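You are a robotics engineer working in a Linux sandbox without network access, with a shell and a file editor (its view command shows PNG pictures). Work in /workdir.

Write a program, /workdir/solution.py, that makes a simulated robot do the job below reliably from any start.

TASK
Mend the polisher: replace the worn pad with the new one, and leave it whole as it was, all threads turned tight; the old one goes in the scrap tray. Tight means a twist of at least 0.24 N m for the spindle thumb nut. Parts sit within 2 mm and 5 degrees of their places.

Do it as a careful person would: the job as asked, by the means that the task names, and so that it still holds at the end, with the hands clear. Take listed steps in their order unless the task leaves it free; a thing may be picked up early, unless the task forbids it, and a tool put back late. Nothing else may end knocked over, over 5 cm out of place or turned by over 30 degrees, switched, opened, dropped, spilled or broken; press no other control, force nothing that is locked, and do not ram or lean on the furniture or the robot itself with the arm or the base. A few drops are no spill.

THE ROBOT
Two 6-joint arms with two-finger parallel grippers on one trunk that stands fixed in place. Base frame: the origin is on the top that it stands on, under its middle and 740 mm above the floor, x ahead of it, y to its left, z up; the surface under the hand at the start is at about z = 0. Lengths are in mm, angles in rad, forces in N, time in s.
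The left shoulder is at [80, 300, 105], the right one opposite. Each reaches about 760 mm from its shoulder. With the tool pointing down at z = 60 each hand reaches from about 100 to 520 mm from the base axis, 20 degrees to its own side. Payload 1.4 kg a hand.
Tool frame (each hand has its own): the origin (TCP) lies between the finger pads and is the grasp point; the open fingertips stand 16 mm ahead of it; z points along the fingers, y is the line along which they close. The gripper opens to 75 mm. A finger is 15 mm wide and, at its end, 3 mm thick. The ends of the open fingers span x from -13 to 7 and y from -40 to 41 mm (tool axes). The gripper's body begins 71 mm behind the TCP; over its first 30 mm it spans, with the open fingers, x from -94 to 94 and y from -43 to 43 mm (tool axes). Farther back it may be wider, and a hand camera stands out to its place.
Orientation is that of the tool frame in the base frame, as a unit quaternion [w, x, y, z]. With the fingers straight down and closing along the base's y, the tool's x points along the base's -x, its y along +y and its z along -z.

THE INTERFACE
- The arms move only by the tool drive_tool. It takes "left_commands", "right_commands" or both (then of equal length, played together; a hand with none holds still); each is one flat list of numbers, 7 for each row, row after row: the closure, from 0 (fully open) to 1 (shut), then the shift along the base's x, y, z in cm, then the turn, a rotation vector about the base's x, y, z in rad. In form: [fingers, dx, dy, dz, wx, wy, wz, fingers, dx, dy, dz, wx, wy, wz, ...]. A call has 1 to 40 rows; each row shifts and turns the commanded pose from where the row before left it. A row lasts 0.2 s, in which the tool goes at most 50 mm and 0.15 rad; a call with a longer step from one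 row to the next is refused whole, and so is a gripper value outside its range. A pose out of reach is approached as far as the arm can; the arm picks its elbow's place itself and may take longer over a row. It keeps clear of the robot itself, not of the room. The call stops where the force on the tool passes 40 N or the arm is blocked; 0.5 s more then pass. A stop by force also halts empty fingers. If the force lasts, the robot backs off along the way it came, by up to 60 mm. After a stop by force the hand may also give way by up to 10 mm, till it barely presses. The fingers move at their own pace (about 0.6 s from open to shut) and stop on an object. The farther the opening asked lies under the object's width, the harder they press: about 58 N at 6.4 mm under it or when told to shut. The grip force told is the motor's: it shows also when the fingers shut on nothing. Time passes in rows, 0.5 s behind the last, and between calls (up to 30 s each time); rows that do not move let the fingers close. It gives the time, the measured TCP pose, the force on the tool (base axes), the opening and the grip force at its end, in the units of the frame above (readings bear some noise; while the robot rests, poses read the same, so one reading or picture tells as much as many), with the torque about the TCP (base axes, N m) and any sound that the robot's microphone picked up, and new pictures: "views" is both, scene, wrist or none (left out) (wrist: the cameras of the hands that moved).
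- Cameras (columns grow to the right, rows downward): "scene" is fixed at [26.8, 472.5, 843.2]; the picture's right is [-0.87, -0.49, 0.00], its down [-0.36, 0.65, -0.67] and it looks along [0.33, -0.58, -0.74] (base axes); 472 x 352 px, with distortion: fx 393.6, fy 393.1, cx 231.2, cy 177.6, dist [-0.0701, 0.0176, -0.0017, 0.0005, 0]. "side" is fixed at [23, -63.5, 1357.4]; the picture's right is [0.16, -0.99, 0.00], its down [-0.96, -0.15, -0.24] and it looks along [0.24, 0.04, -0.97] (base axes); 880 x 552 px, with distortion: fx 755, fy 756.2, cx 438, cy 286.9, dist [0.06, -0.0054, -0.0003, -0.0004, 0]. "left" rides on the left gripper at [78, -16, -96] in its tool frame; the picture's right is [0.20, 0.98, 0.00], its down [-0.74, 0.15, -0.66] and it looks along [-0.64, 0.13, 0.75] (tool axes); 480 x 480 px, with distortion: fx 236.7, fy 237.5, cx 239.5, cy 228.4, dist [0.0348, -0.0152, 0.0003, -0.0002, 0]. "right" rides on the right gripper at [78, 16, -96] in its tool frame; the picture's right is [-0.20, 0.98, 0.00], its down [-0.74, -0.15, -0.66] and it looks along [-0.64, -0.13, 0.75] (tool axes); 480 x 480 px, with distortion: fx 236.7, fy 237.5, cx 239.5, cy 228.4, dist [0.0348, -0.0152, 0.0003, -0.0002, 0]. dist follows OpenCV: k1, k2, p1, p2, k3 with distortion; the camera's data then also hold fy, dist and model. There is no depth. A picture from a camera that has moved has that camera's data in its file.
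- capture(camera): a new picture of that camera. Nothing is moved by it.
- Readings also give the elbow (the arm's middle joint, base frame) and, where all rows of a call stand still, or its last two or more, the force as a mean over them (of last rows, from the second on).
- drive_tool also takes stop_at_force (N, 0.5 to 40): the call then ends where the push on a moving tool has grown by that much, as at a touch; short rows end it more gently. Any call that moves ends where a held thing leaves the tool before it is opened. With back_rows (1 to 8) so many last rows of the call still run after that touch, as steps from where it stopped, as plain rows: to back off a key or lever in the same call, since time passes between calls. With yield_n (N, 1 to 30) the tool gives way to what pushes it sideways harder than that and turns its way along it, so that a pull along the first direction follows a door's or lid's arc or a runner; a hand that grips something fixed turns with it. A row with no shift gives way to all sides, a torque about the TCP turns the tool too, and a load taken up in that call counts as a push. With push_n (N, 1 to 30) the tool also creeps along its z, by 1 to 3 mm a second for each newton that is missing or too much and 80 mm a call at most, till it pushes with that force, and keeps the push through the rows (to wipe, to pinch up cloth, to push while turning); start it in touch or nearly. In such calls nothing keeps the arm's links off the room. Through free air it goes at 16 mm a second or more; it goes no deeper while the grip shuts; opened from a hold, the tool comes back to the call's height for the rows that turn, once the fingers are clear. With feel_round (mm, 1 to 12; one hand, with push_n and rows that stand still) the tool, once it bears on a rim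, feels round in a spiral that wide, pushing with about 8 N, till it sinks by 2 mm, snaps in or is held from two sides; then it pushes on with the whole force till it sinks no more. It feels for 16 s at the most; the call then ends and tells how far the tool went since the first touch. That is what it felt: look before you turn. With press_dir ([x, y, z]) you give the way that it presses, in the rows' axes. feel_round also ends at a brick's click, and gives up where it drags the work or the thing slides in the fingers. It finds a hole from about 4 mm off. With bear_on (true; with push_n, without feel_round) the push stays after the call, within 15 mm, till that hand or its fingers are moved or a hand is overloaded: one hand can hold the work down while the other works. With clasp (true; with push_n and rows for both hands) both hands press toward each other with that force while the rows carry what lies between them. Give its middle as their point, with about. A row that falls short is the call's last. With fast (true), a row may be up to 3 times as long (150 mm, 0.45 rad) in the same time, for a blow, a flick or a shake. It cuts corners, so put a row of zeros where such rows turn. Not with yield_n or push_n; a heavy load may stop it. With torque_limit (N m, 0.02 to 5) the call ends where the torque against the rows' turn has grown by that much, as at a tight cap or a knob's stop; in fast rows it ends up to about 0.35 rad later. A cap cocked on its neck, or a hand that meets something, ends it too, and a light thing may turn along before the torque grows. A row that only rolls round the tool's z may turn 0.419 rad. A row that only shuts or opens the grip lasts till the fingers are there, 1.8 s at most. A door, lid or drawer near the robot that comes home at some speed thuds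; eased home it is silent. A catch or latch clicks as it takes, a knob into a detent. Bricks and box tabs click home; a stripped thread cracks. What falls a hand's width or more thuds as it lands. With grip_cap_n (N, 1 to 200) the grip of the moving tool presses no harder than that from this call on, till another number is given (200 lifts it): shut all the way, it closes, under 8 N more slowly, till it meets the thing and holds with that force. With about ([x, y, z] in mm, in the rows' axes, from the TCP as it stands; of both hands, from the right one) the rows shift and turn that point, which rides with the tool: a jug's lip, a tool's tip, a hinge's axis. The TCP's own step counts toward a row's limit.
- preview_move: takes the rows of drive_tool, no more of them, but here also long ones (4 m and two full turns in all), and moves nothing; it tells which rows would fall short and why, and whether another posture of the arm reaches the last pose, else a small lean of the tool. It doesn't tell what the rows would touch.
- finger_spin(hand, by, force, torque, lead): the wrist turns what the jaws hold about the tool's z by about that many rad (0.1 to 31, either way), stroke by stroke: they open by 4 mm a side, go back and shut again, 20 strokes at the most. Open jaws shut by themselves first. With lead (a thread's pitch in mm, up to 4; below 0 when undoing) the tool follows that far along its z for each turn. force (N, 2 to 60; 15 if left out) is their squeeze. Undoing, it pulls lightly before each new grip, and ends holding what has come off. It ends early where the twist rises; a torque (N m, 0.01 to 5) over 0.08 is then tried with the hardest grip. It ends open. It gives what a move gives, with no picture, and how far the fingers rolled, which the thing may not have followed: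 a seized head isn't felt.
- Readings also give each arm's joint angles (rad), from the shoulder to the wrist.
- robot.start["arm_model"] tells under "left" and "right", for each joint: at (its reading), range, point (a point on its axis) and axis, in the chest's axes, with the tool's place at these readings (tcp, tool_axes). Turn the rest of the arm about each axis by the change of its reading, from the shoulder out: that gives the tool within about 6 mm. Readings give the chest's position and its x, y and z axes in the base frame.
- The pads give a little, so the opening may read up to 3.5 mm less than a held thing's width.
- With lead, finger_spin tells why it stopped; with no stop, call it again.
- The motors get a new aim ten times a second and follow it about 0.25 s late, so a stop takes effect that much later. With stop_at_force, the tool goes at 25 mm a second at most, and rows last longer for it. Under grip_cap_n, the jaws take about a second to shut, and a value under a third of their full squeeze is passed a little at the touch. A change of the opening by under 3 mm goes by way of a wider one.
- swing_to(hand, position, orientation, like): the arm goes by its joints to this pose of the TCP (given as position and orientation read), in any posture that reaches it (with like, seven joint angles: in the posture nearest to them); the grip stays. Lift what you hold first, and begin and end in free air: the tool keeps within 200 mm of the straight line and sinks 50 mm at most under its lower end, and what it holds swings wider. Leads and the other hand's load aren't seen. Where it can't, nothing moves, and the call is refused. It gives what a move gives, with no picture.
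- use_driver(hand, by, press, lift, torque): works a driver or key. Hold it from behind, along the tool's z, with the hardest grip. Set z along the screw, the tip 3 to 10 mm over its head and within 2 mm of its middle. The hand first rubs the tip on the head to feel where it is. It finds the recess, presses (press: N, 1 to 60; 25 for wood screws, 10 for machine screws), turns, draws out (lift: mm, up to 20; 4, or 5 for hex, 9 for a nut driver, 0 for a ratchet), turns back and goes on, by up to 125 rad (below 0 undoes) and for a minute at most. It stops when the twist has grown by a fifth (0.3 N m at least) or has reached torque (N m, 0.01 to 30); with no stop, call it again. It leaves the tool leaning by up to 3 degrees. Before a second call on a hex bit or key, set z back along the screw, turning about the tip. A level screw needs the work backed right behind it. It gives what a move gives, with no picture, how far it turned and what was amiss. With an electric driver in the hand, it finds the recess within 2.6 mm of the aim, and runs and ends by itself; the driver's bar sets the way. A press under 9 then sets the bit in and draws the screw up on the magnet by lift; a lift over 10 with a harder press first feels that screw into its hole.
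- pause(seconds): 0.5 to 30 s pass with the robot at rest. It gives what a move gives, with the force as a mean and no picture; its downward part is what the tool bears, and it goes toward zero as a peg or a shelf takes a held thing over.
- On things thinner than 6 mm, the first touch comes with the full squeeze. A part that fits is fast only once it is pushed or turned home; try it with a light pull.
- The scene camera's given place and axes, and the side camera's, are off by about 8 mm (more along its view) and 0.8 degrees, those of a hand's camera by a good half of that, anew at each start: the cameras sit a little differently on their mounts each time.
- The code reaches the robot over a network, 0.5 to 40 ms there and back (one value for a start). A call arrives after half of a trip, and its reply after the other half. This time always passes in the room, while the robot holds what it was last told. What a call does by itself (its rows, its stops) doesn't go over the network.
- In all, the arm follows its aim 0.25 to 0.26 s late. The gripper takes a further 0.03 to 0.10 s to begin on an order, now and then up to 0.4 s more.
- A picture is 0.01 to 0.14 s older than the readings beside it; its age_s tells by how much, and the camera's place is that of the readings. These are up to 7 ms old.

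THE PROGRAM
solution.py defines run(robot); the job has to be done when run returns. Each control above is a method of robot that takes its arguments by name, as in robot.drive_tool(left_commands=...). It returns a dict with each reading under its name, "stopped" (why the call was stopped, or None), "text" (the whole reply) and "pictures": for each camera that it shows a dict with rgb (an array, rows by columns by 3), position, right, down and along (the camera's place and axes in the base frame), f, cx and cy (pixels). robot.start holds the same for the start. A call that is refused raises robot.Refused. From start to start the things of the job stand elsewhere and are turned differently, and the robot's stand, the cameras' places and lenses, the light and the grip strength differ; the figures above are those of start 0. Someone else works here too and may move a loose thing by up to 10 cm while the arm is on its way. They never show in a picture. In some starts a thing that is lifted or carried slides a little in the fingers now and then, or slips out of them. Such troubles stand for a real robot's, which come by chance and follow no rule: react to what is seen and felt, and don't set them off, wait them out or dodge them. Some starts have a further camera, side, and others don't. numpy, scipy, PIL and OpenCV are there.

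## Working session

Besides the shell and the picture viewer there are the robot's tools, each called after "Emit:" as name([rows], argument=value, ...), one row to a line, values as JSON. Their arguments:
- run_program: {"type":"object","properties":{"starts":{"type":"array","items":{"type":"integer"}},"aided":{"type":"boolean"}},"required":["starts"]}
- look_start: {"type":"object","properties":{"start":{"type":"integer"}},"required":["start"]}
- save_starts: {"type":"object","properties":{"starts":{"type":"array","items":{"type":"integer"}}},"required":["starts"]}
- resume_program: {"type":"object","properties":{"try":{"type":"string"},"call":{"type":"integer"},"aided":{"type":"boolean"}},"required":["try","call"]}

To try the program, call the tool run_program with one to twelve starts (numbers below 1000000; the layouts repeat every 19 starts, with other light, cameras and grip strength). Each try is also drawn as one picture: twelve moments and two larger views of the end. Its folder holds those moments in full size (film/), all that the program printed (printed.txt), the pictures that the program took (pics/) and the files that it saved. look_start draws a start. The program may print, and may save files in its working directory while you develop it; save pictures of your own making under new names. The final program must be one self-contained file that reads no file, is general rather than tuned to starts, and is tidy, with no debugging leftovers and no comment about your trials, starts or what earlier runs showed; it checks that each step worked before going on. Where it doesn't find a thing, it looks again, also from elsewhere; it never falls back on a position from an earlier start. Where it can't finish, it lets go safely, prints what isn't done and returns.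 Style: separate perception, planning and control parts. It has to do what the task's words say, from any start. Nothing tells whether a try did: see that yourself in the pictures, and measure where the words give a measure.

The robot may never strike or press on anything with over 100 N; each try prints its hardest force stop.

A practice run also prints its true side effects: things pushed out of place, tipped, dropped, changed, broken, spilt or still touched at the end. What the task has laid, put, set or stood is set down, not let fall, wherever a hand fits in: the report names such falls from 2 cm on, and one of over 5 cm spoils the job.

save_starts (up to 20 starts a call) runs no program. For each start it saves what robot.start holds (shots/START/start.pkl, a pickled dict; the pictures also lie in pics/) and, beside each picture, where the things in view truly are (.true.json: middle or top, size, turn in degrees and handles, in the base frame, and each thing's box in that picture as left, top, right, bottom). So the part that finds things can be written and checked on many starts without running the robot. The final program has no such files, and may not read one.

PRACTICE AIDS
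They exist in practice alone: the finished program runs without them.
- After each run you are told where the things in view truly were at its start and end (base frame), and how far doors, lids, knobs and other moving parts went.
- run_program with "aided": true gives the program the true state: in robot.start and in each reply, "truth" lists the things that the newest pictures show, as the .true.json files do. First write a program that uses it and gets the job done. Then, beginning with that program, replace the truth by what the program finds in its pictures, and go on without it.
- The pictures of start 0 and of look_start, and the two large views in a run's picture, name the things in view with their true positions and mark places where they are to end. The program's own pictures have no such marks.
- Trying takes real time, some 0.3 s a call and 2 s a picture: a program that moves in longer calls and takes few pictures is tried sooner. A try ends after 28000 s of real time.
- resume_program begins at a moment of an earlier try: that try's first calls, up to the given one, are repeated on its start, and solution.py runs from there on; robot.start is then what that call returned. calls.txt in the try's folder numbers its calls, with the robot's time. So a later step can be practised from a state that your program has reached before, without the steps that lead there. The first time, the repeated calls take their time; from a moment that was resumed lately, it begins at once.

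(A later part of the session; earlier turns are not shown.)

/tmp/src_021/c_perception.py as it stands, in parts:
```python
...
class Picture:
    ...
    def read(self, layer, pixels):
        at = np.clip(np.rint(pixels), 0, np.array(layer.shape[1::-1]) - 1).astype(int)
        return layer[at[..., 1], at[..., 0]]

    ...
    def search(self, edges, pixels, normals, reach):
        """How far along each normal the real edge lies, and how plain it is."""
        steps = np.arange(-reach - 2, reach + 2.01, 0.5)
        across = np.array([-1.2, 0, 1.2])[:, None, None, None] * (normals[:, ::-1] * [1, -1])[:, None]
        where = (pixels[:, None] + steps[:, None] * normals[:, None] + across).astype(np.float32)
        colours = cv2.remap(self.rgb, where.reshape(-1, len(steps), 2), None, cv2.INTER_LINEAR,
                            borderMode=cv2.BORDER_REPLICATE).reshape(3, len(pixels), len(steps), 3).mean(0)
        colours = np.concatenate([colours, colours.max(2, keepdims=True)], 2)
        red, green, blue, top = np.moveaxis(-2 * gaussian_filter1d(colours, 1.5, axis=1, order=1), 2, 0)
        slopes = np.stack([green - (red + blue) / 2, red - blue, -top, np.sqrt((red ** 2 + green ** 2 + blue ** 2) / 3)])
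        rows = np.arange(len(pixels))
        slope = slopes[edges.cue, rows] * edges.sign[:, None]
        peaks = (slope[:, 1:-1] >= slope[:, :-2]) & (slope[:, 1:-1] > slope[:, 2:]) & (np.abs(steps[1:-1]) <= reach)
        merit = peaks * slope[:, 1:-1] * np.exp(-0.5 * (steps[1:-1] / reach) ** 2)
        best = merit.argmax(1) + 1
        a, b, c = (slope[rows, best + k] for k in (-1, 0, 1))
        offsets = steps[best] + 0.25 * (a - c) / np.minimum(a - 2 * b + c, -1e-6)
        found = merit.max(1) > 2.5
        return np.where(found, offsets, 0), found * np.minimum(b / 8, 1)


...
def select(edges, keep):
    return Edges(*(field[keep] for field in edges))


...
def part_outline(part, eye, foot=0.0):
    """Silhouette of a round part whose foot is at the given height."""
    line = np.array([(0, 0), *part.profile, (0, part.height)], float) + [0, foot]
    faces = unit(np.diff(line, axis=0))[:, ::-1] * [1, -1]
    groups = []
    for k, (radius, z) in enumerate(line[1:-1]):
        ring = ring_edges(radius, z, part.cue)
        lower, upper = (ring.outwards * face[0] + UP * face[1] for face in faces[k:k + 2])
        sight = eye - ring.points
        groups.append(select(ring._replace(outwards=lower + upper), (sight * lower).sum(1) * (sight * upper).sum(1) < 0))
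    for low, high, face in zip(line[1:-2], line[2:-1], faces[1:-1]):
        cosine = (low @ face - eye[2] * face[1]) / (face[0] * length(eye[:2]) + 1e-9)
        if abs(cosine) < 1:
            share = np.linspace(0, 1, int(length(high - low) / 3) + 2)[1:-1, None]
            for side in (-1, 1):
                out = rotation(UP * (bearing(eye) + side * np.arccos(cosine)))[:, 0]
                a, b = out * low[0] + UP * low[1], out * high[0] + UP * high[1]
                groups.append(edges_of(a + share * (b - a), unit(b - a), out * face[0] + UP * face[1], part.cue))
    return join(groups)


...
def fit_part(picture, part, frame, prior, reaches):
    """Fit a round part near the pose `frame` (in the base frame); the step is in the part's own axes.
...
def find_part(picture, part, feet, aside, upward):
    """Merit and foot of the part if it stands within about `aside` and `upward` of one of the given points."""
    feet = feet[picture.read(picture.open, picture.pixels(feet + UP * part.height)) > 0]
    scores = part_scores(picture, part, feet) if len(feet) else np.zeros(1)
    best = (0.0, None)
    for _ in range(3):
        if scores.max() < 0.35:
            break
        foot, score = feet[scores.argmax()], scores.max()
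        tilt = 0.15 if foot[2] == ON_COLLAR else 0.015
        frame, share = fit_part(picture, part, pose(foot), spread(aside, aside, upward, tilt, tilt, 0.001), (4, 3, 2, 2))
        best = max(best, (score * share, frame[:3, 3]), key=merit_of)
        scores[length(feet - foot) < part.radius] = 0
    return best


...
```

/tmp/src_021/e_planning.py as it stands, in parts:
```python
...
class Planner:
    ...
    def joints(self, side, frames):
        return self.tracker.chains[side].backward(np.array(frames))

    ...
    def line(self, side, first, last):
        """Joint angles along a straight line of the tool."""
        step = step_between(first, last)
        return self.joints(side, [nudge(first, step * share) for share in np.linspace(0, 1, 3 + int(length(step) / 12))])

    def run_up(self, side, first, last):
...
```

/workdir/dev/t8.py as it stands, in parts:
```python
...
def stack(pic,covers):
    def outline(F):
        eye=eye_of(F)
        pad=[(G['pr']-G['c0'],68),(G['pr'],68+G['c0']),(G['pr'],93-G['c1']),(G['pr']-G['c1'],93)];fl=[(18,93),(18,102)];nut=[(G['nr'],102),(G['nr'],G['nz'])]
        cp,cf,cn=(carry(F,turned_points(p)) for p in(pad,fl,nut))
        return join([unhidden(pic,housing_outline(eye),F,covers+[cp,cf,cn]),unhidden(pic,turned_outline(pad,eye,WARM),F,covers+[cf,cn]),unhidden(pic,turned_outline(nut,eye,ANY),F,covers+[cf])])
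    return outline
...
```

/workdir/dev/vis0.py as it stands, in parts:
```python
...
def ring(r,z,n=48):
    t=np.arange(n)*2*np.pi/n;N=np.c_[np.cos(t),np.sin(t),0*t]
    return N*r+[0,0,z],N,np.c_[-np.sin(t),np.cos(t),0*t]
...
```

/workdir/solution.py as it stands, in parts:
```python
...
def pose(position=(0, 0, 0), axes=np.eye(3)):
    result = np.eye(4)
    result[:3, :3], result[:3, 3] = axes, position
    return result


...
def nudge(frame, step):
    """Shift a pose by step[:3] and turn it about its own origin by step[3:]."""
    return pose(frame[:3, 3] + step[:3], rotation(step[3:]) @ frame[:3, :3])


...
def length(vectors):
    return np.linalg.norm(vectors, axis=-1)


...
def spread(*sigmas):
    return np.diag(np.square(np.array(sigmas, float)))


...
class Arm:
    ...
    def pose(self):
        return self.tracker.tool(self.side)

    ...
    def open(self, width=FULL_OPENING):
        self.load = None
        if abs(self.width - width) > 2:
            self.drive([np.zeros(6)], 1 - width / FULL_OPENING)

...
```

```bash
cd /workdir && sed -n 1,320p src/g_job.py
```

```text
# =============================================================================
# The job
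# =============================================================================

class Bench:
    """Where the things are, kept in step with the planner's room."""

    def __init__(self, planner):
        self.tracker, self.room = planner.tracker, planner.room
        self.stack = {part: part.seat for part in OLD_STACK}
        self.lying, self.leaning, self.last_seen = {}, {}, {}
        self.tray = self.board = None
        self.nut_threaded, self.nut_tight = True, False

    def on_axis(self, height):
        return at_height(self.tracker.polisher()[:3, 3], height)

    def foot(self, part):
        return self.on_axis(self.stack[part]) if part in self.stack else self.lying.get(part)

    def stacked(self):
        return tuple(sorted(self.stack, key=self.stack.get))

    def stack_top(self, without=None):
        return max([NEW_PAD.seat] + [part.seat + part.height for part in self.stack if part is not without])

    def scrapped(self):
        return WORN_PAD in self.lying and self.in_tray(self.lying[WORN_PAD], WORN_PAD.radius - 6)

    def forget(self, part):
        if self.foot(part) is not None:
            self.last_seen[part] = self.foot(part)
        self.stack.pop(part, None)
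        self.lying.pop(part, None)
        self.room.solids.pop(part.name, None)

    def note_stacked(self, part, height):
        self.forget(part)
        self.stack[part] = height

    def note_lying(self, part, foot):
        self.forget(part)
        self.lying[part] = foot
        self.room.put(part.name, foot, radius=part.radius, top=foot[2] + part.height)

    def note_polisher(self):
        middle = self.on_axis(0)
        self.room.put(HOUSING.name, middle, self.tracker.state[2], np.subtract(HOUSING.half, 8), 8, HOUSING.top + 1)
        self.room.put("switch", middle, self.tracker.state[2], np.subtract(HOUSING.half, 8), 13, SWITCH_TOP)
        self.room.put("stack", middle, radius=28, top=SPINDLE_TIP)
        self.room.note_depth(HOUSING.name, middle[0] + HOUSING.half[0] + 1)

    def note_tray(self, place):
        for part, foot in list(self.lying.items()):
            if self.tray is not None and self.in_tray(foot):
                self.note_lying(part, foot + (place - self.tray[:3, 3]) * FLAT)
        self.tray = upright(place * FLAT, place[2])
        self.room.put(TRAY.name, place, place[2], np.subtract(TRAY.half, 2), top=TRAY.top, wall=4)
        self.room.put("tray floor", place, place[2], TRAY.half, top=-20)
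        self.room.note_depth(TRAY.name, place[0] + TRAY.half[0] + 8.5)

    def note_neighbour(self, place):
        self.room.put(NEIGHBOUR.name, place, 0, NEIGHBOUR.half, 8, NEIGHBOUR.top + 5)
        self.room.note_depth(NEIGHBOUR.name, place[0] + NEIGHBOUR.half[0])

    def note_board(self, middle):
        self.board = middle * FLAT
        self.room.put("board", middle, radius=70, top=BOARD_TOP)
        self.room.note_depth("board", middle[0] + 45)

    def in_tray(self, points, margin=0.0):
        return (np.abs(carry(inverse(self.tray), points)[..., :2]) < np.subtract(TRAY.half, 4 + margin)).all(-1)

    def feet_around(self, part, middle, reach):
        """Points at which a loose part could stand, on whatever lies under them."""
        feet = middle * FLAT + grid(around(reach, 2.5), around(reach, 2.5), [0])
        feet = feet[(length(feet - middle * FLAT) <= reach) & (feet[:, 0] > 20) & (feet[:, 0] < self.room.shelf + 30)
                    & (length(feet - self.on_axis(0)) > COLLAR_RADIUS)]
        for other, foot in self.lying.items():
            if other is not part:
                feet = feet[length(feet - foot * FLAT) > other.radius + part.radius - 6]
        if self.board is not None:
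            feet[length(feet - self.board) < 56, 2] = BOARD_TOP
        if self.tray is not None:
            feet[self.in_tray(feet), 2] = TRAY_FLOOR
        overhang = (np.abs(carry(inverse(self.tracker.polisher()), feet)[:, :2]) - HOUSING.half).max(1)
        feet[overhang < 6, 2] = HOUSING.top
        feet[length(feet * FLAT - self.on_axis(0)) < COLLAR_RADIUS + part.radius - 1, 2] = ON_COLLAR
        return feet

    def supports_around(self, part, middle, reach):
        """Points over which a part could lean: those on which it could stand, and those beside the spindle."""
        beside = grid(around(22, 2), around(22, 2), [0])
        beside = self.on_axis(self.stack_top()) + beside[length(beside) > 8]
        return np.vstack([self.feet_around(part, middle, reach), beside])


class Scout:
    """Moves the cameras about and keeps the bench up to date."""

    def __init__(self, robot, hands, bench):
        self.robot, self.hands, self.bench = robot, hands, bench
        self.planner, self.tracker = hands.planner, bench.tracker
        self.overviews = []

    def look(self, needs_polisher=False):
        """A picture from the working hand; the housing in it refines the hand's pose."""
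        arm = self.hands.working
        picture = arm.picture()
        covers = [part_points(part, height) for part, height in self.bench.stack.items()]
        covers.append(np.vstack([circle(8) * 18 + UP * NEW_PAD.seat, circle(8) * 5 + UP * SPINDLE_TIP]))
        if arm.load:
            covers.append(carry(inverse(self.tracker.polisher()) @ arm.pose @ arm.hold, part_points(arm.load) * 1.1))
        if self.tracker.observe(picture, arm.side, covers):
            self.bench.note_polisher()
        elif needs_polisher:
            raise Astray("the polisher isn't seen where it was")
        return picture

    def fixed_views(self):
        cameras = [name for name in ("side", "scene") if name in self.robot.start["pictures"]]
        return [Picture(self.robot.capture(camera=name)["pictures"][name]) for name in cameras]

    def hand_views(self, spot=None):
        """Pictures from above, one viewpoint after another: of the given spot, then of the whole bench."""
        arms = [self.hands.working] if self.hands.working.load else self.hands.arms.values()
        for arm in sorted(arms, key=lambda arm: 0 if spot is None else length(spot - arm.chain.base)):
            mirror = np.sign(arm.chain.base[1])
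            views = [(spot, turn) for turn in (0, 0.7, -0.7) if spot is not None]
            views += [(np.array([x, y * mirror, 0.0]), 0) for x, y in ((300, 230), (330, 80), (190, 120), (220, -30))]
            for middle, turn in views:
                view = self.planner.viewpoint(arm.side, middle, turn)
                if view is not None:
                    self.hands.use(arm.side).rise()
                    arm.swing(view)
                    yield self.look()

    def survey(self):
        """Find the polisher, the tray and the new pad, and learn how each hand truly stands."""
        for side, arm in self.hands.arms.items():
            first, first_width = Picture(self.robot.start["pictures"][side]), arm.width
            arm.move(raised(arm.pose, max(CARRY_HEIGHT - arm.lowest, 10)))
            arm.swing(self.planner.rest(side))
            arm.open()
            second = Picture(self.robot.capture(camera=side)["pictures"][side])
            self.tracker.mounts[side] = fit_mount([first, second], [first_width, arm.width], self.tracker.mounts[side])
        fixed = self.fixed_views()
        self.locate_polisher(fixed, SIDES[::-1])
        for picture in fixed:
            align_camera(picture, self.tracker.state[:3])
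        self.overviews = fixed + self.overviews
        self.bench.note_tray(self.find_block(TRAY, self.overviews))
        neighbour = best_block(NEIGHBOUR, self.overviews)
        if neighbour is not None:
            self.bench.note_neighbour(neighbour)
        self.find(NEW_PAD, self.overviews)
        self.bench.note_board(self.bench.foot(NEW_PAD))
        self.bench.note_lying(NEW_PAD, at_height(self.bench.board, BOARD_TOP))

    def locate_polisher(self, pictures, sides):
        """Find the polisher roughly, then let each of the given hands see it from two viewpoints."""
        self.tracker.guess_polisher(self.find_block(HOUSING, pictures))
        self.bench.note_polisher()
        for side in sides:
            arm, seen = self.hands.use(side), []
            for turn in np.array([0, 0.5, -0.5, 0.25, -0.25]) * np.sign(arm.chain.base[1]):
                view = self.planner.viewpoint(side, self.bench.on_axis(0), turn) if len(seen) < 2 else None
                if view is not None:
                    arm.rise()
                    arm.swing(view)
                    with suppress(Astray):
                        seen.append(self.look(needs_polisher=True))
            if not seen:
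                raise Unfinished(f"the {side} hand's camera doesn't find the polisher")
            self.overviews += seen

    def find_block(self, block, pictures, near=None):
        """A box's place, from the given pictures or else from new ones."""
        for batch in itertools.chain([pictures], ([picture] for picture in self.hand_views(near))):
            place = best_block(block, batch)
            if place is not None:
                return place
        raise Unfinished(f"the {block.name} is nowhere to be seen")

    def sight(self, part, picture, middle, reach):
        """Merit and foot of the likeliest place of a loose part around a point."""
        return find_part(picture, part, self.bench.feet_around(part, middle, reach), 5, 4 if part is NEW_PAD else 1.5)

    def sight_leaning(self, part, pictures, middle):
        """The pose in which the pictures show a part leaning near a point, or None."""
        supports = self.bench.supports_around(part, middle, 180)
        sightings = [find_leaning(picture, part, supports) for picture in pictures]
        return confirmed_pose(part, pictures, [frame for merit, frame in sightings if merit > 0.3])

    def spot(self, part, middle, reach):
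        """Whether a new picture shows a loose part around a point; notes its place, and the tray's if that is near."""
        picture = self.look()
        tray = best_block(TRAY, [picture]) if length((middle - self.bench.tray[:3, 3]) * FLAT) < reach + 90 else None
        if tray is not None:
            self.bench.note_tray(tray)
        merit, foot = self.sight(part, picture, middle, reach)
        if merit > part.merit:
            self.bench.note_lying(part, foot)
        return merit > part.merit

    def confirm(self, part, reach):
        """Whether a loose part is still near its noted place, as far as a new picture can tell."""
        foot, side = self.bench.foot(part), self.hands.working.side
        eye = (self.tracker.tool(side) @ self.tracker.mounts[side])[:3, 3]
        return self.spot(part, foot, reach) or self.planner.room.hides(part.name, foot + UP * part.height, eye)

    def on_spindle(self, part, picture):
        """Whether the part is seen on the spindle, above what is there already; notes its height."""
        feet = self.bench.on_axis(0) + grid([0], [0], np.arange(self.bench.stack_top(part) - 1.5, SPINDLE_TIP - 3, 1.5))
        merit, foot = find_part(picture, part, feet, 0.7, 2)
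        if merit < 0.25 or length(foot - self.bench.on_axis(foot[2])) > 3:
            return False
        self.bench.note_stacked(part, foot[2])
        return True

    def find(self, part, pictures=()):
        """Look for a part all over the bench, from one place after another till the sighting is sure."""
        self.bench.forget(part)
        last, best, seen = self.bench.last_seen.get(part), (0.0, None), []
        for picture in itertools.chain(pictures, self.hand_views(last)):
            if last is not None and self.on_spindle(part, picture):
                return
            best = max(best, self.sight(part, picture, BENCH_MIDDLE, 480), key=merit_of)
            if best[0] > part.merit + 0.2:
                return self.bench.note_lying(part, best[1])
            seen.append(picture)
        frame = None if last is None else self.sight_leaning(part, seen, last)
        if frame is not None:
            self.bench.leaning[part] = frame
        elif best[0] > part.merit:
            self.bench.note_lying(part, best[1])
        else:
            raise Unfinished(f"the {part.name} is nowhere to be seen")

    def tray_stays(self):
        """Look at the tray past the held part and note its place; whether it is right where it was thought to be."""
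        expected, picture = self.bench.tray[:3, 3], self.look()
        self.check_load(picture)
        place = best_block(TRAY, [picture])
        self.bench.note_tray(self.find_block(TRAY, [], expected) if place is None else place)
        return place is not None and length((place - expected) * FLAT) < 6

    def check_load(self, picture):
        """See how the held part sits in the fingers now, and mask it in the picture."""
        arm = self.hands.working
        prior = spread(2, 1.5, 1.2, 0.02, 0.02, 0.001)
        fits = []
        for slid in ((0, 0, 0), (5, 0, 0), (-5, 0, 0), (0, 0, -4), (10, 0, 0), (-10, 0, 0)):
            if not fits or max(share for _, share in fits) < 0.65:
                fits.append(fit_part(picture, arm.load, arm.pose @ arm.hold @ pose(slid), prior, (9, 6, 4, 3, 2, 2)))
        frame, share = max(fits, key=lambda fit: fit[1])
        if share > 0.45:
            arm.hold = inverse(arm.pose) @ frame
        picture.open = picture.without([carry(inverse(picture.camera) @ arm.pose @ arm.hold, part_points(arm.load))])


class Carrier:
    """Picks parts up and sets them down on the table, in the tray or on the spindle."""

    def __init__(self, scout):
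        self.scout, self.hands, self.bench, self.planner = scout, scout.hands, scout.bench, scout.planner
        self.parked = {}

    def goals(self, part):
        """Where the part belongs now, and places on the table for the time being."""
        bench = self.bench
        below = tuple(other for other in bench.stacked() if other is not part)
        goals = []
        if part is WORN_PAD:
            goals = [at_height(bench.tray[:3, 3], TRAY_FLOOR) - (nearer, 0, 0) for nearer in (0, 10, 18)]
        elif part not in bench.stack and bench.scrapped() and (*below, part) == NEW_STACK[:len(below) + 1]:
            goals = [bench.on_axis(part.seat)]
        return goals, self.planner.free_spots(part, self.scout.overviews, (goals or [bench.on_axis(0)])[0])

    def plan(self, part):
        """How to take a part: for where it belongs, or for a stop on the table if that leaves much more room."""
        source, (goals, spots) = self.bench.foot(part), self.goals(part)
        direct = self.planner.pick(part, source, goals)
        if direct and length(source - self.parked.get(part, np.inf)) < 30:
            return direct
        return self.planner.pick(part, source, spots, direct.cost - 6 if direct else np.inf) or direct

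    def reach(self, part, plan, foot):
        """Bring the planned hand over a part, open."""
        if plan is None:
            raise Unfinished(f"no hand can get at the {part.name}")
        arm = self.hands.use(plan.side)
        arm.rise()
        arm.open(opening_for(part))
        self.hands.hover(plan.hold, foot, plan.yaw)
        return arm

    def pick(self, part):
        """Take a part up, unless it turns out to lie elsewhere."""
        bench, plan = self.bench, self.plan(part)
        arm = self.reach(part, plan, bench.foot(part))
        if part in bench.stack:
            self.scout.look(needs_polisher=True)
        elif not self.approach(arm, part, plan):
            return
        foot = bench.foot(part)
        by_touch = part.height < 20 and foot[2] < 20
        arm.settle(raised(tool_for(plan.hold, foot, plan.yaw), 4 * by_touch), tolerance=1.2)
        if by_touch and arm.touch_down(foot[2]):
            bench.note_lying(part, at_height(foot, arm.lowest))
        self.grasp(arm, part, plan)

    def approach(self, arm, part, plan):
        """Come down over a loose part, looking on the way; whether the plan still suits what is seen."""
        planned = self.bench.foot(part)

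        def suits():
            foot = self.bench.foot(part)
```

```bash
cd /workdir && sed -n 321,603p src/g_job.py
```

```text
            cost = self.planner.cost(plan.side, plan.hold, part, foot, plan.yaw)
            return length((foot - planned) * FLAT) < 15 and cost < plan.cost + 2

        seen = self.scout.confirm(part, 125)
        if seen and suits():
            arm.settle(raised(tool_for(plan.hold, self.bench.foot(part), plan.yaw), part.height + 6), tries=1)
            if not self.scout.confirm(part, 60):
                arm.rise()
                seen = self.scout.confirm(part, 125)
        if not seen:
            self.bench.forget(part)
        return seen and suits()

    def lay_flat(self, part):
        """Take a part that leans or stands on its edge, and set it on the table so that it tips onto its face."""
        frame = self.bench.leaning.pop(part)
        plan, tipping_hold = self.planner.tip_over(part, frame)
        arm = self.reach(part, plan, leaning_foot(part, frame))
        seen, share = fit_part(self.scout.look(), part, frame, spread(4, 4, 4, 0.1, 0.1, 0.001), (6, 4, 3, 2, 2))
        arm.settle(tool_for(plan.hold, leaning_foot(part, seen if share > 0.65 else frame), plan.yaw), tolerance=1.2)
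        if not arm.shut_on(part):
            raise Mishap(f"the fingers didn't close on the {part.name}")
        arm.load, arm.hold = part, tipping_hold
        self.deliver(for_good=False)

    def grasp(self, arm, part, plan):
        foot = self.bench.foot(part)
        if not arm.shut_on(part, tries=1 if part in self.bench.lying else 3):
            if part in self.bench.lying:
                self.bench.forget(part)
            raise Mishap(f"the fingers didn't close on the {part.name}")
        seen = inverse(arm.pose) @ upright(foot, plan.yaw)
        if part in self.bench.stack and not arm.pull():
            self.bench.nut_threaded |= part is NUT
            arm.open(opening_for(part))
            raise Mishap(f"the {part.name} doesn't come up")
        arm.load, arm.hold = part, nudge(plan.hold, step_between(plan.hold, seen) * [1, 0, 1, 0, 1, 0])
        self.bench.forget(part)

    def deliver(self, for_good=True):
        """Bring the held part to where it belongs if this hand can, else to the table."""
        arm = self.hands.working
        foot, yaw = self.carry_over(arm, for_good)
        for _ in range(3):
            if not self.bench.in_tray(foot) or self.scout.tray_stays():
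                break
            foot, yaw = self.carry_over(arm, for_good)
        if foot[2] > HOUSING.top:
            self.put_on_spindle(arm, arm.load, yaw)
        else:
            self.set_down(arm, arm.load, foot, yaw)

    def carry_over(self, arm, for_good):
        """Carry the held part over the best place for it; returns the foot and yaw that it is to have there."""
        part = arm.load
        goals, spots = self.goals(part)
        for places in (goals if for_good else [], spots):
            cost, foot, yaw = self.planner.best_goal(arm.side, arm.hold, part, places)
            if cost < np.inf:
                self.hands.hover(arm.hold, foot, yaw)
                self.bench.last_seen[part] = self.parked[part] = foot
                return foot, yaw
        raise Unfinished(f"there is no place within reach for the {part.name}")

    def set_down(self, arm, part, foot, yaw):
        self.scout.check_load(self.scout.look())
        arm.settle(tool_for(arm.hold, foot + UP * 8, yaw), tolerance=2.5, tries=2)
        arm.touch_down(foot[2])
        foot = at_height(arm.foot, foot[2])
        if abs(arm.lowest - foot[2]) > 9:
            raise Blocked(f"the {part.name} doesn't come to rest on a flat place")
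        arm.open(2 * part.radius + 10)
        arm.rise()
        self.scout.spot(part, foot, 25)

    def put_on_spindle(self, arm, part, yaw):
        bench = self.bench
        for aside in ((0, 0), (1.8, 0), (-1.8, 0), (0, 1.5), (0, -1.5), (3.4, 0), (-3.4, 0)):
            for attempt in range(4):
                self.scout.check_load(self.scout.look(needs_polisher=True))
                target = tool_for(arm.hold, carry(upright(bench.on_axis(SPINDLE_TIP + 4), yaw), (*aside, 0)), yaw)
                if attempt and arm.miss(target) < 0.8:
                    break
                arm.settle(target)
            arm.press_down(arm.lowest - SPINDLE_TIP + 8)
            if arm.lowest < SPINDLE_TIP - 3:
                break
            arm.move(target)
        else:
            raise Mishap(f"the {part.name} doesn't go over the spindle")
        seat = THREAD_TOP if part is NUT else part.seat
        if not arm.slide_down(seat):
            raise Mishap(f"the {part.name} sticks on the spindle")
        arm.open(opening_for(part))
        arm.rise()
        self.scout.on_spindle(part, self.scout.look())


class Turner:
    """Works the nut along its thread, stroke by stroke."""

    RUNNING_GRIP, HARD_GRIP = 24, 55
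    SEATED, ENOUGH, TIGHT = 0.2, 0.45, 0.56  # N m as read; the readings may be 0.2 off
    MOST_TURN = 75.0  # twice the thread's length

    def __init__(self, scout):
        self.scout, self.hands, self.bench, self.planner = scout, scout.hands, scout.bench, scout.planner
        self.stroke = None

    def tool(self, yaw):
        return tool_for(self.stroke.hold, self.bench.foot(NUT), yaw)

    def reach(self, direction, spots=()):
        """Bring a hand over the nut; returns it and the yaws of a stroke in the given direction."""
        self.stroke = self.planner.stroke(spots)
        if self.stroke is None:
            raise Unfinished("no hand can turn the nut")
        arm, yaws = self.hands.use(self.stroke.side), self.stroke.yaws[::direction]
        arm.rise()
        arm.open(opening_for(NUT))
        self.hands.hover(self.stroke.hold, self.bench.foot(NUT), yaws[0])
        self.scout.look(needs_polisher=True)
        return arm, yaws

    def grip(self, arm, yaw, force):
        arm.settle(self.tool(yaw), tolerance=1.5, tries=2)
        if not arm.shut_on(NUT, force, tries=3):
            raise Mishap("the fingers didn't close on the nut")

    def wind(self, arm, yaws, push=0.0, **options):
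        """Turn the gripped nut through the yaws, following it up or down its thread."""
        rise = THREAD_PITCH * (yaws[-1] - yaws[0]) / (2 * np.pi)
        self.bench.stack[NUT] = np.clip(self.bench.stack[NUT] + rise, NUT.seat, THREAD_TOP)
        arm.turn(self.planner.joints(arm.side, [raised(self.tool(yaw), -push) for yaw in yaws[1:]]), 0.28, **options)

    def wind_back(self, arm, yaws):
        """Let go and return to the first of the yaws."""
        now = np.argmin([length(step_between(arm.pose, self.tool(yaw))[3:]) for yaw in yaws])
        arm.open(opening_for(NUT))
        arm.turn(self.planner.joints(arm.side, [raised(self.tool(yaw), 2) for yaw in yaws[now::-1]]), 0.36)

    def unscrew(self):
        """Turn the nut till a light pull lifts it; it is then in the fingers."""
        bench = self.bench
        arm, yaws = self.reach(1, self.planner.free_spots(NUT, self.scout.overviews, bench.on_axis(0)))
        bench.nut_tight, stiff = False, True
        for _ in range(int(self.MOST_TURN / np.ptp(yaws))):
            self.grip(arm, yaws[0], self.HARD_GRIP if stiff else self.RUNNING_GRIP)
            self.wind(arm, yaws)
            stiff = arm.twist < -self.SEATED
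            hold = inverse(arm.pose) @ upright(bench.on_axis(THREAD_TOP), yaws[-1])
            if bench.stack[NUT] > THREAD_TOP - 0.5 and arm.pull():
                arm.load, arm.hold, bench.nut_threaded = NUT, hold, False
                return bench.forget(NUT)
            self.wind_back(arm, yaws)
        raise Mishap("the nut doesn't come off its thread")

    def screw_on(self):
        """Run the nut down to the flange and tighten it. A nut that binds above its seat is taken off again."""
        bench = self.bench
        arm, yaws = self.reach(-1)
        bench.nut_threaded, wanted = True, self.TIGHT
        for _ in range(int(self.MOST_TURN / np.ptp(yaws))):
            self.grip(arm, yaws[0], self.RUNNING_GRIP)
            self.wind(arm, yaws, push=2.5, torque_limit=self.SEATED)
            seated = arm.reading["stopped"] or bench.stack[NUT] == NUT.seat and arm.twist > self.SEATED
            self.wind_back(arm, yaws)
            if seated:
                twist = self.tighten(arm, yaws)
                if twist > wanted:
                    break
                wanted = max(wanted - 0.05 * (twist > self.ENOUGH), self.ENOUGH)
                self.wind_back(arm, yaws)
        else:
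            raise Mishap("the nut doesn't get tight")
        arm.open(opening_for(NUT))
        arm.rise()
        bench.nut_tight = True
        if self.scout.on_spindle(NUT, self.scout.look()) and bench.stack[NUT] > NUT.seat + 3:
            self.unscrew()

    def tighten(self, arm, yaws):
        """Turn on in small steps with a hard grip; returns the greatest twist that two readings in a row showed."""
        self.grip(arm, yaws[0], self.HARD_GRIP)
        twists = [0.0]
        for yaw in np.arange(yaws[0], yaws[-1], -0.05)[1:25]:
            if twists[-1] > self.TIGHT:
                arm.drive([np.zeros(6)])
            else:
                arm.move(self.tool(yaw), bearing_on=True)
            twists.append(arm.twist)
            if min(twists[-2:]) > self.TIGHT or len(twists) > 10 and twists[-1] < self.SEATED:
                break
        return np.minimum(twists[:-1], twists[1:]).max()


class Job:
    """Does whatever the state of the bench calls for next, so that a mishap only costs a step."""

    MOST_STEPS = 50

    def __init__(self, robot):
        planner = Planner(Tracker(robot.start))
        self.hands, self.bench = Hands(robot, planner), Bench(planner)
        self.scout = Scout(robot, self.hands, self.bench)
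        self.carrier, self.turner = Carrier(self.scout), Turner(self.scout)

    def next_step(self):
        bench, stack = self.bench, self.bench.stacked()
        missing = [part for part in (WORN_PAD, *NEW_STACK) if bench.foot(part) is None]
        if self.hands.working.load:
            return self.carrier.deliver
        if bench.leaning:
            return partial(self.carrier.lay_flat, next(iter(bench.leaning)))
        if missing:
            return partial(self.scout.find, missing[0])
        if stack != NEW_STACK[:len(stack)]:
            return self.turner.unscrew if bench.nut_threaded else partial(self.carrier.pick, stack[-1])
        if not bench.scrapped():
            strays = [part for part, foot in bench.lying.items() if bench.in_tray(foot)]
            return partial(self.carrier.pick, (strays or [WORN_PAD])[0])
        if stack != NEW_STACK:
            return partial(self.carrier.pick, NEW_STACK[len(stack)])
        return None if bench.nut_tight else self.turner.screw_on

    def recover(self, mishap):
        arm = self.hands.working
        if isinstance(mishap, Blocked):
            arm.planner.bar(arm.pose)
        if not arm.load and arm.closure == 1:
            arm.open(max(arm.width + 10, opening_for(NUT)))
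        arm.rise()
        if isinstance(mishap, Slip):
            self.bench.last_seen[mishap.part] = mishap.place * FLAT
        if isinstance(mishap, Astray):
            self.hands.withdraw()
            self.scout.locate_polisher(self.scout.fixed_views(), [arm.side])
        elif arm.load:
            self.carrier.deliver(for_good=False)

    def mend(self):
        self.scout.survey()
        mishap, setbacks = None, Counter()
        for _ in range(self.MOST_STEPS):
            try:
                if mishap:
                    self.recover(mishap)
                mishap, step = None, self.next_step()
                if step is None:
                    return
                step()
            except Mishap as error:
                mishap = error
                setbacks[str(error)] += 1
                if setbacks[str(error)] > error.patience:
                    raise
                print(f"Trying again: {error}.")
        raise Unfinished("too many steps went wrong")

    def clear_hands(self):
        with suppress(Mishap, Unfinished):
            if self.hands.working.load:
                self.carrier.deliver(for_good=False)
        with suppress(Mishap):
            self.hands.working.open(max(self.hands.working.width, opening_for(NUT)))
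            self.hands.withdraw()

    def undone(self):
        bench = self.bench
        checks = {"the worn pad isn't in the scrap tray": bench.scrapped(),
                  **{f"the {part.name} isn't on the spindle": part in bench.stack for part in NEW_STACK},
                  "the nut hasn't been tightened": bench.nut_tight}
        return [words for words, done in checks.items() if not done]


def run(robot):
    job = Job(robot)
    try:
        job.mend()
    except (Mishap, Unfinished) as error:
        print(f"Giving up: {error}.")
    job.clear_hands()
    print(f"Not done: {'; '.join(job.undone())}." if job.undone() else "The polisher is mended.")
```

```bash
cd /workdir && python - <<'EOF'
import re
def sub(path, old, new):
    s=open(path).read(); assert s.count(old)==1,(path,old); open(path,'w').write(s.replace(old,new))
sub('src/c_perception.py',
"        slopes = np.stack([green - (red + blue) / 2, red - blue, -top, np.sqrt((red ** 2 + green ** 2 + blue ** 2) / 3)])\n",
"        overall = np.sqrt((red ** 2 + green ** 2 + blue ** 2) / 3)\n        slopes = np.stack([green - (red + blue) / 2, red - blue, -top, overall])\n")
sub('src/c_perception.py',
"        groups.append(select(ring._replace(outwards=lower + upper), (sight * lower).sum(1) * (sight * upper).sum(1) < 0))\n",
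"        grazed = (sight * lower).sum(1) * (sight * upper).sum(1) < 0\n        groups.append(select(ring._replace(outwards=lower + upper), grazed))\n")
sub('src/c_perception.py',
"        frame, share = fit_part(picture, part, pose(foot), spread(aside, aside, upward, tilt, tilt, 0.001), (4, 3, 2, 2))\n",
"        prior = spread(aside, aside, upward, tilt, tilt, 0.001)\n        frame, share = fit_part(picture, part, pose(foot), prior, (4, 3, 2, 2))\n")
sub('src/e_planning.py',
"        return self.joints(side, [nudge(first, step * share) for share in np.linspace(0, 1, 3 + int(length(step) / 12))])\n",
"        shares = np.linspace(0, 1, 3 + int(length(step) / 12))\n        return self.joints(side, [nudge(first, step * share) for share in shares])\n")
EOF
python dev/build.py && cp -r src /tmp/src_022 && cp solution.py dev/solution_022.py && python -c "import solution; print('ok')" && awk 'length>120{print FILENAME":"FNR": "length}' solution.py; grep -nE "open\(['\"]|pickle|truth|print\(|import " solution.py; python -m pyflakes solution.py 2>&1 | head; wc solution.py; rm -rf __pycache__
```

```text
ok
7:import itertools
8:from collections import Counter, namedtuple
9:from contextlib import suppress
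10:from functools import cached_property, partial
11:from operator import itemgetter
13:import cv2
14:import numpy as np
15:from scipy.ndimage import gaussian_filter1d
16:from scipy.spatial.transform import Rotation
1788:                print(f"Trying again: {error}.")
1812:        print(f"Giving up: {error}.")
1814:    print(f"Not done: {'; '.join(job.undone())}." if job.undone() else "The polisher is mended.")
python3.13: No module named pyflakes
 1814  9963 87167 solution.py
```

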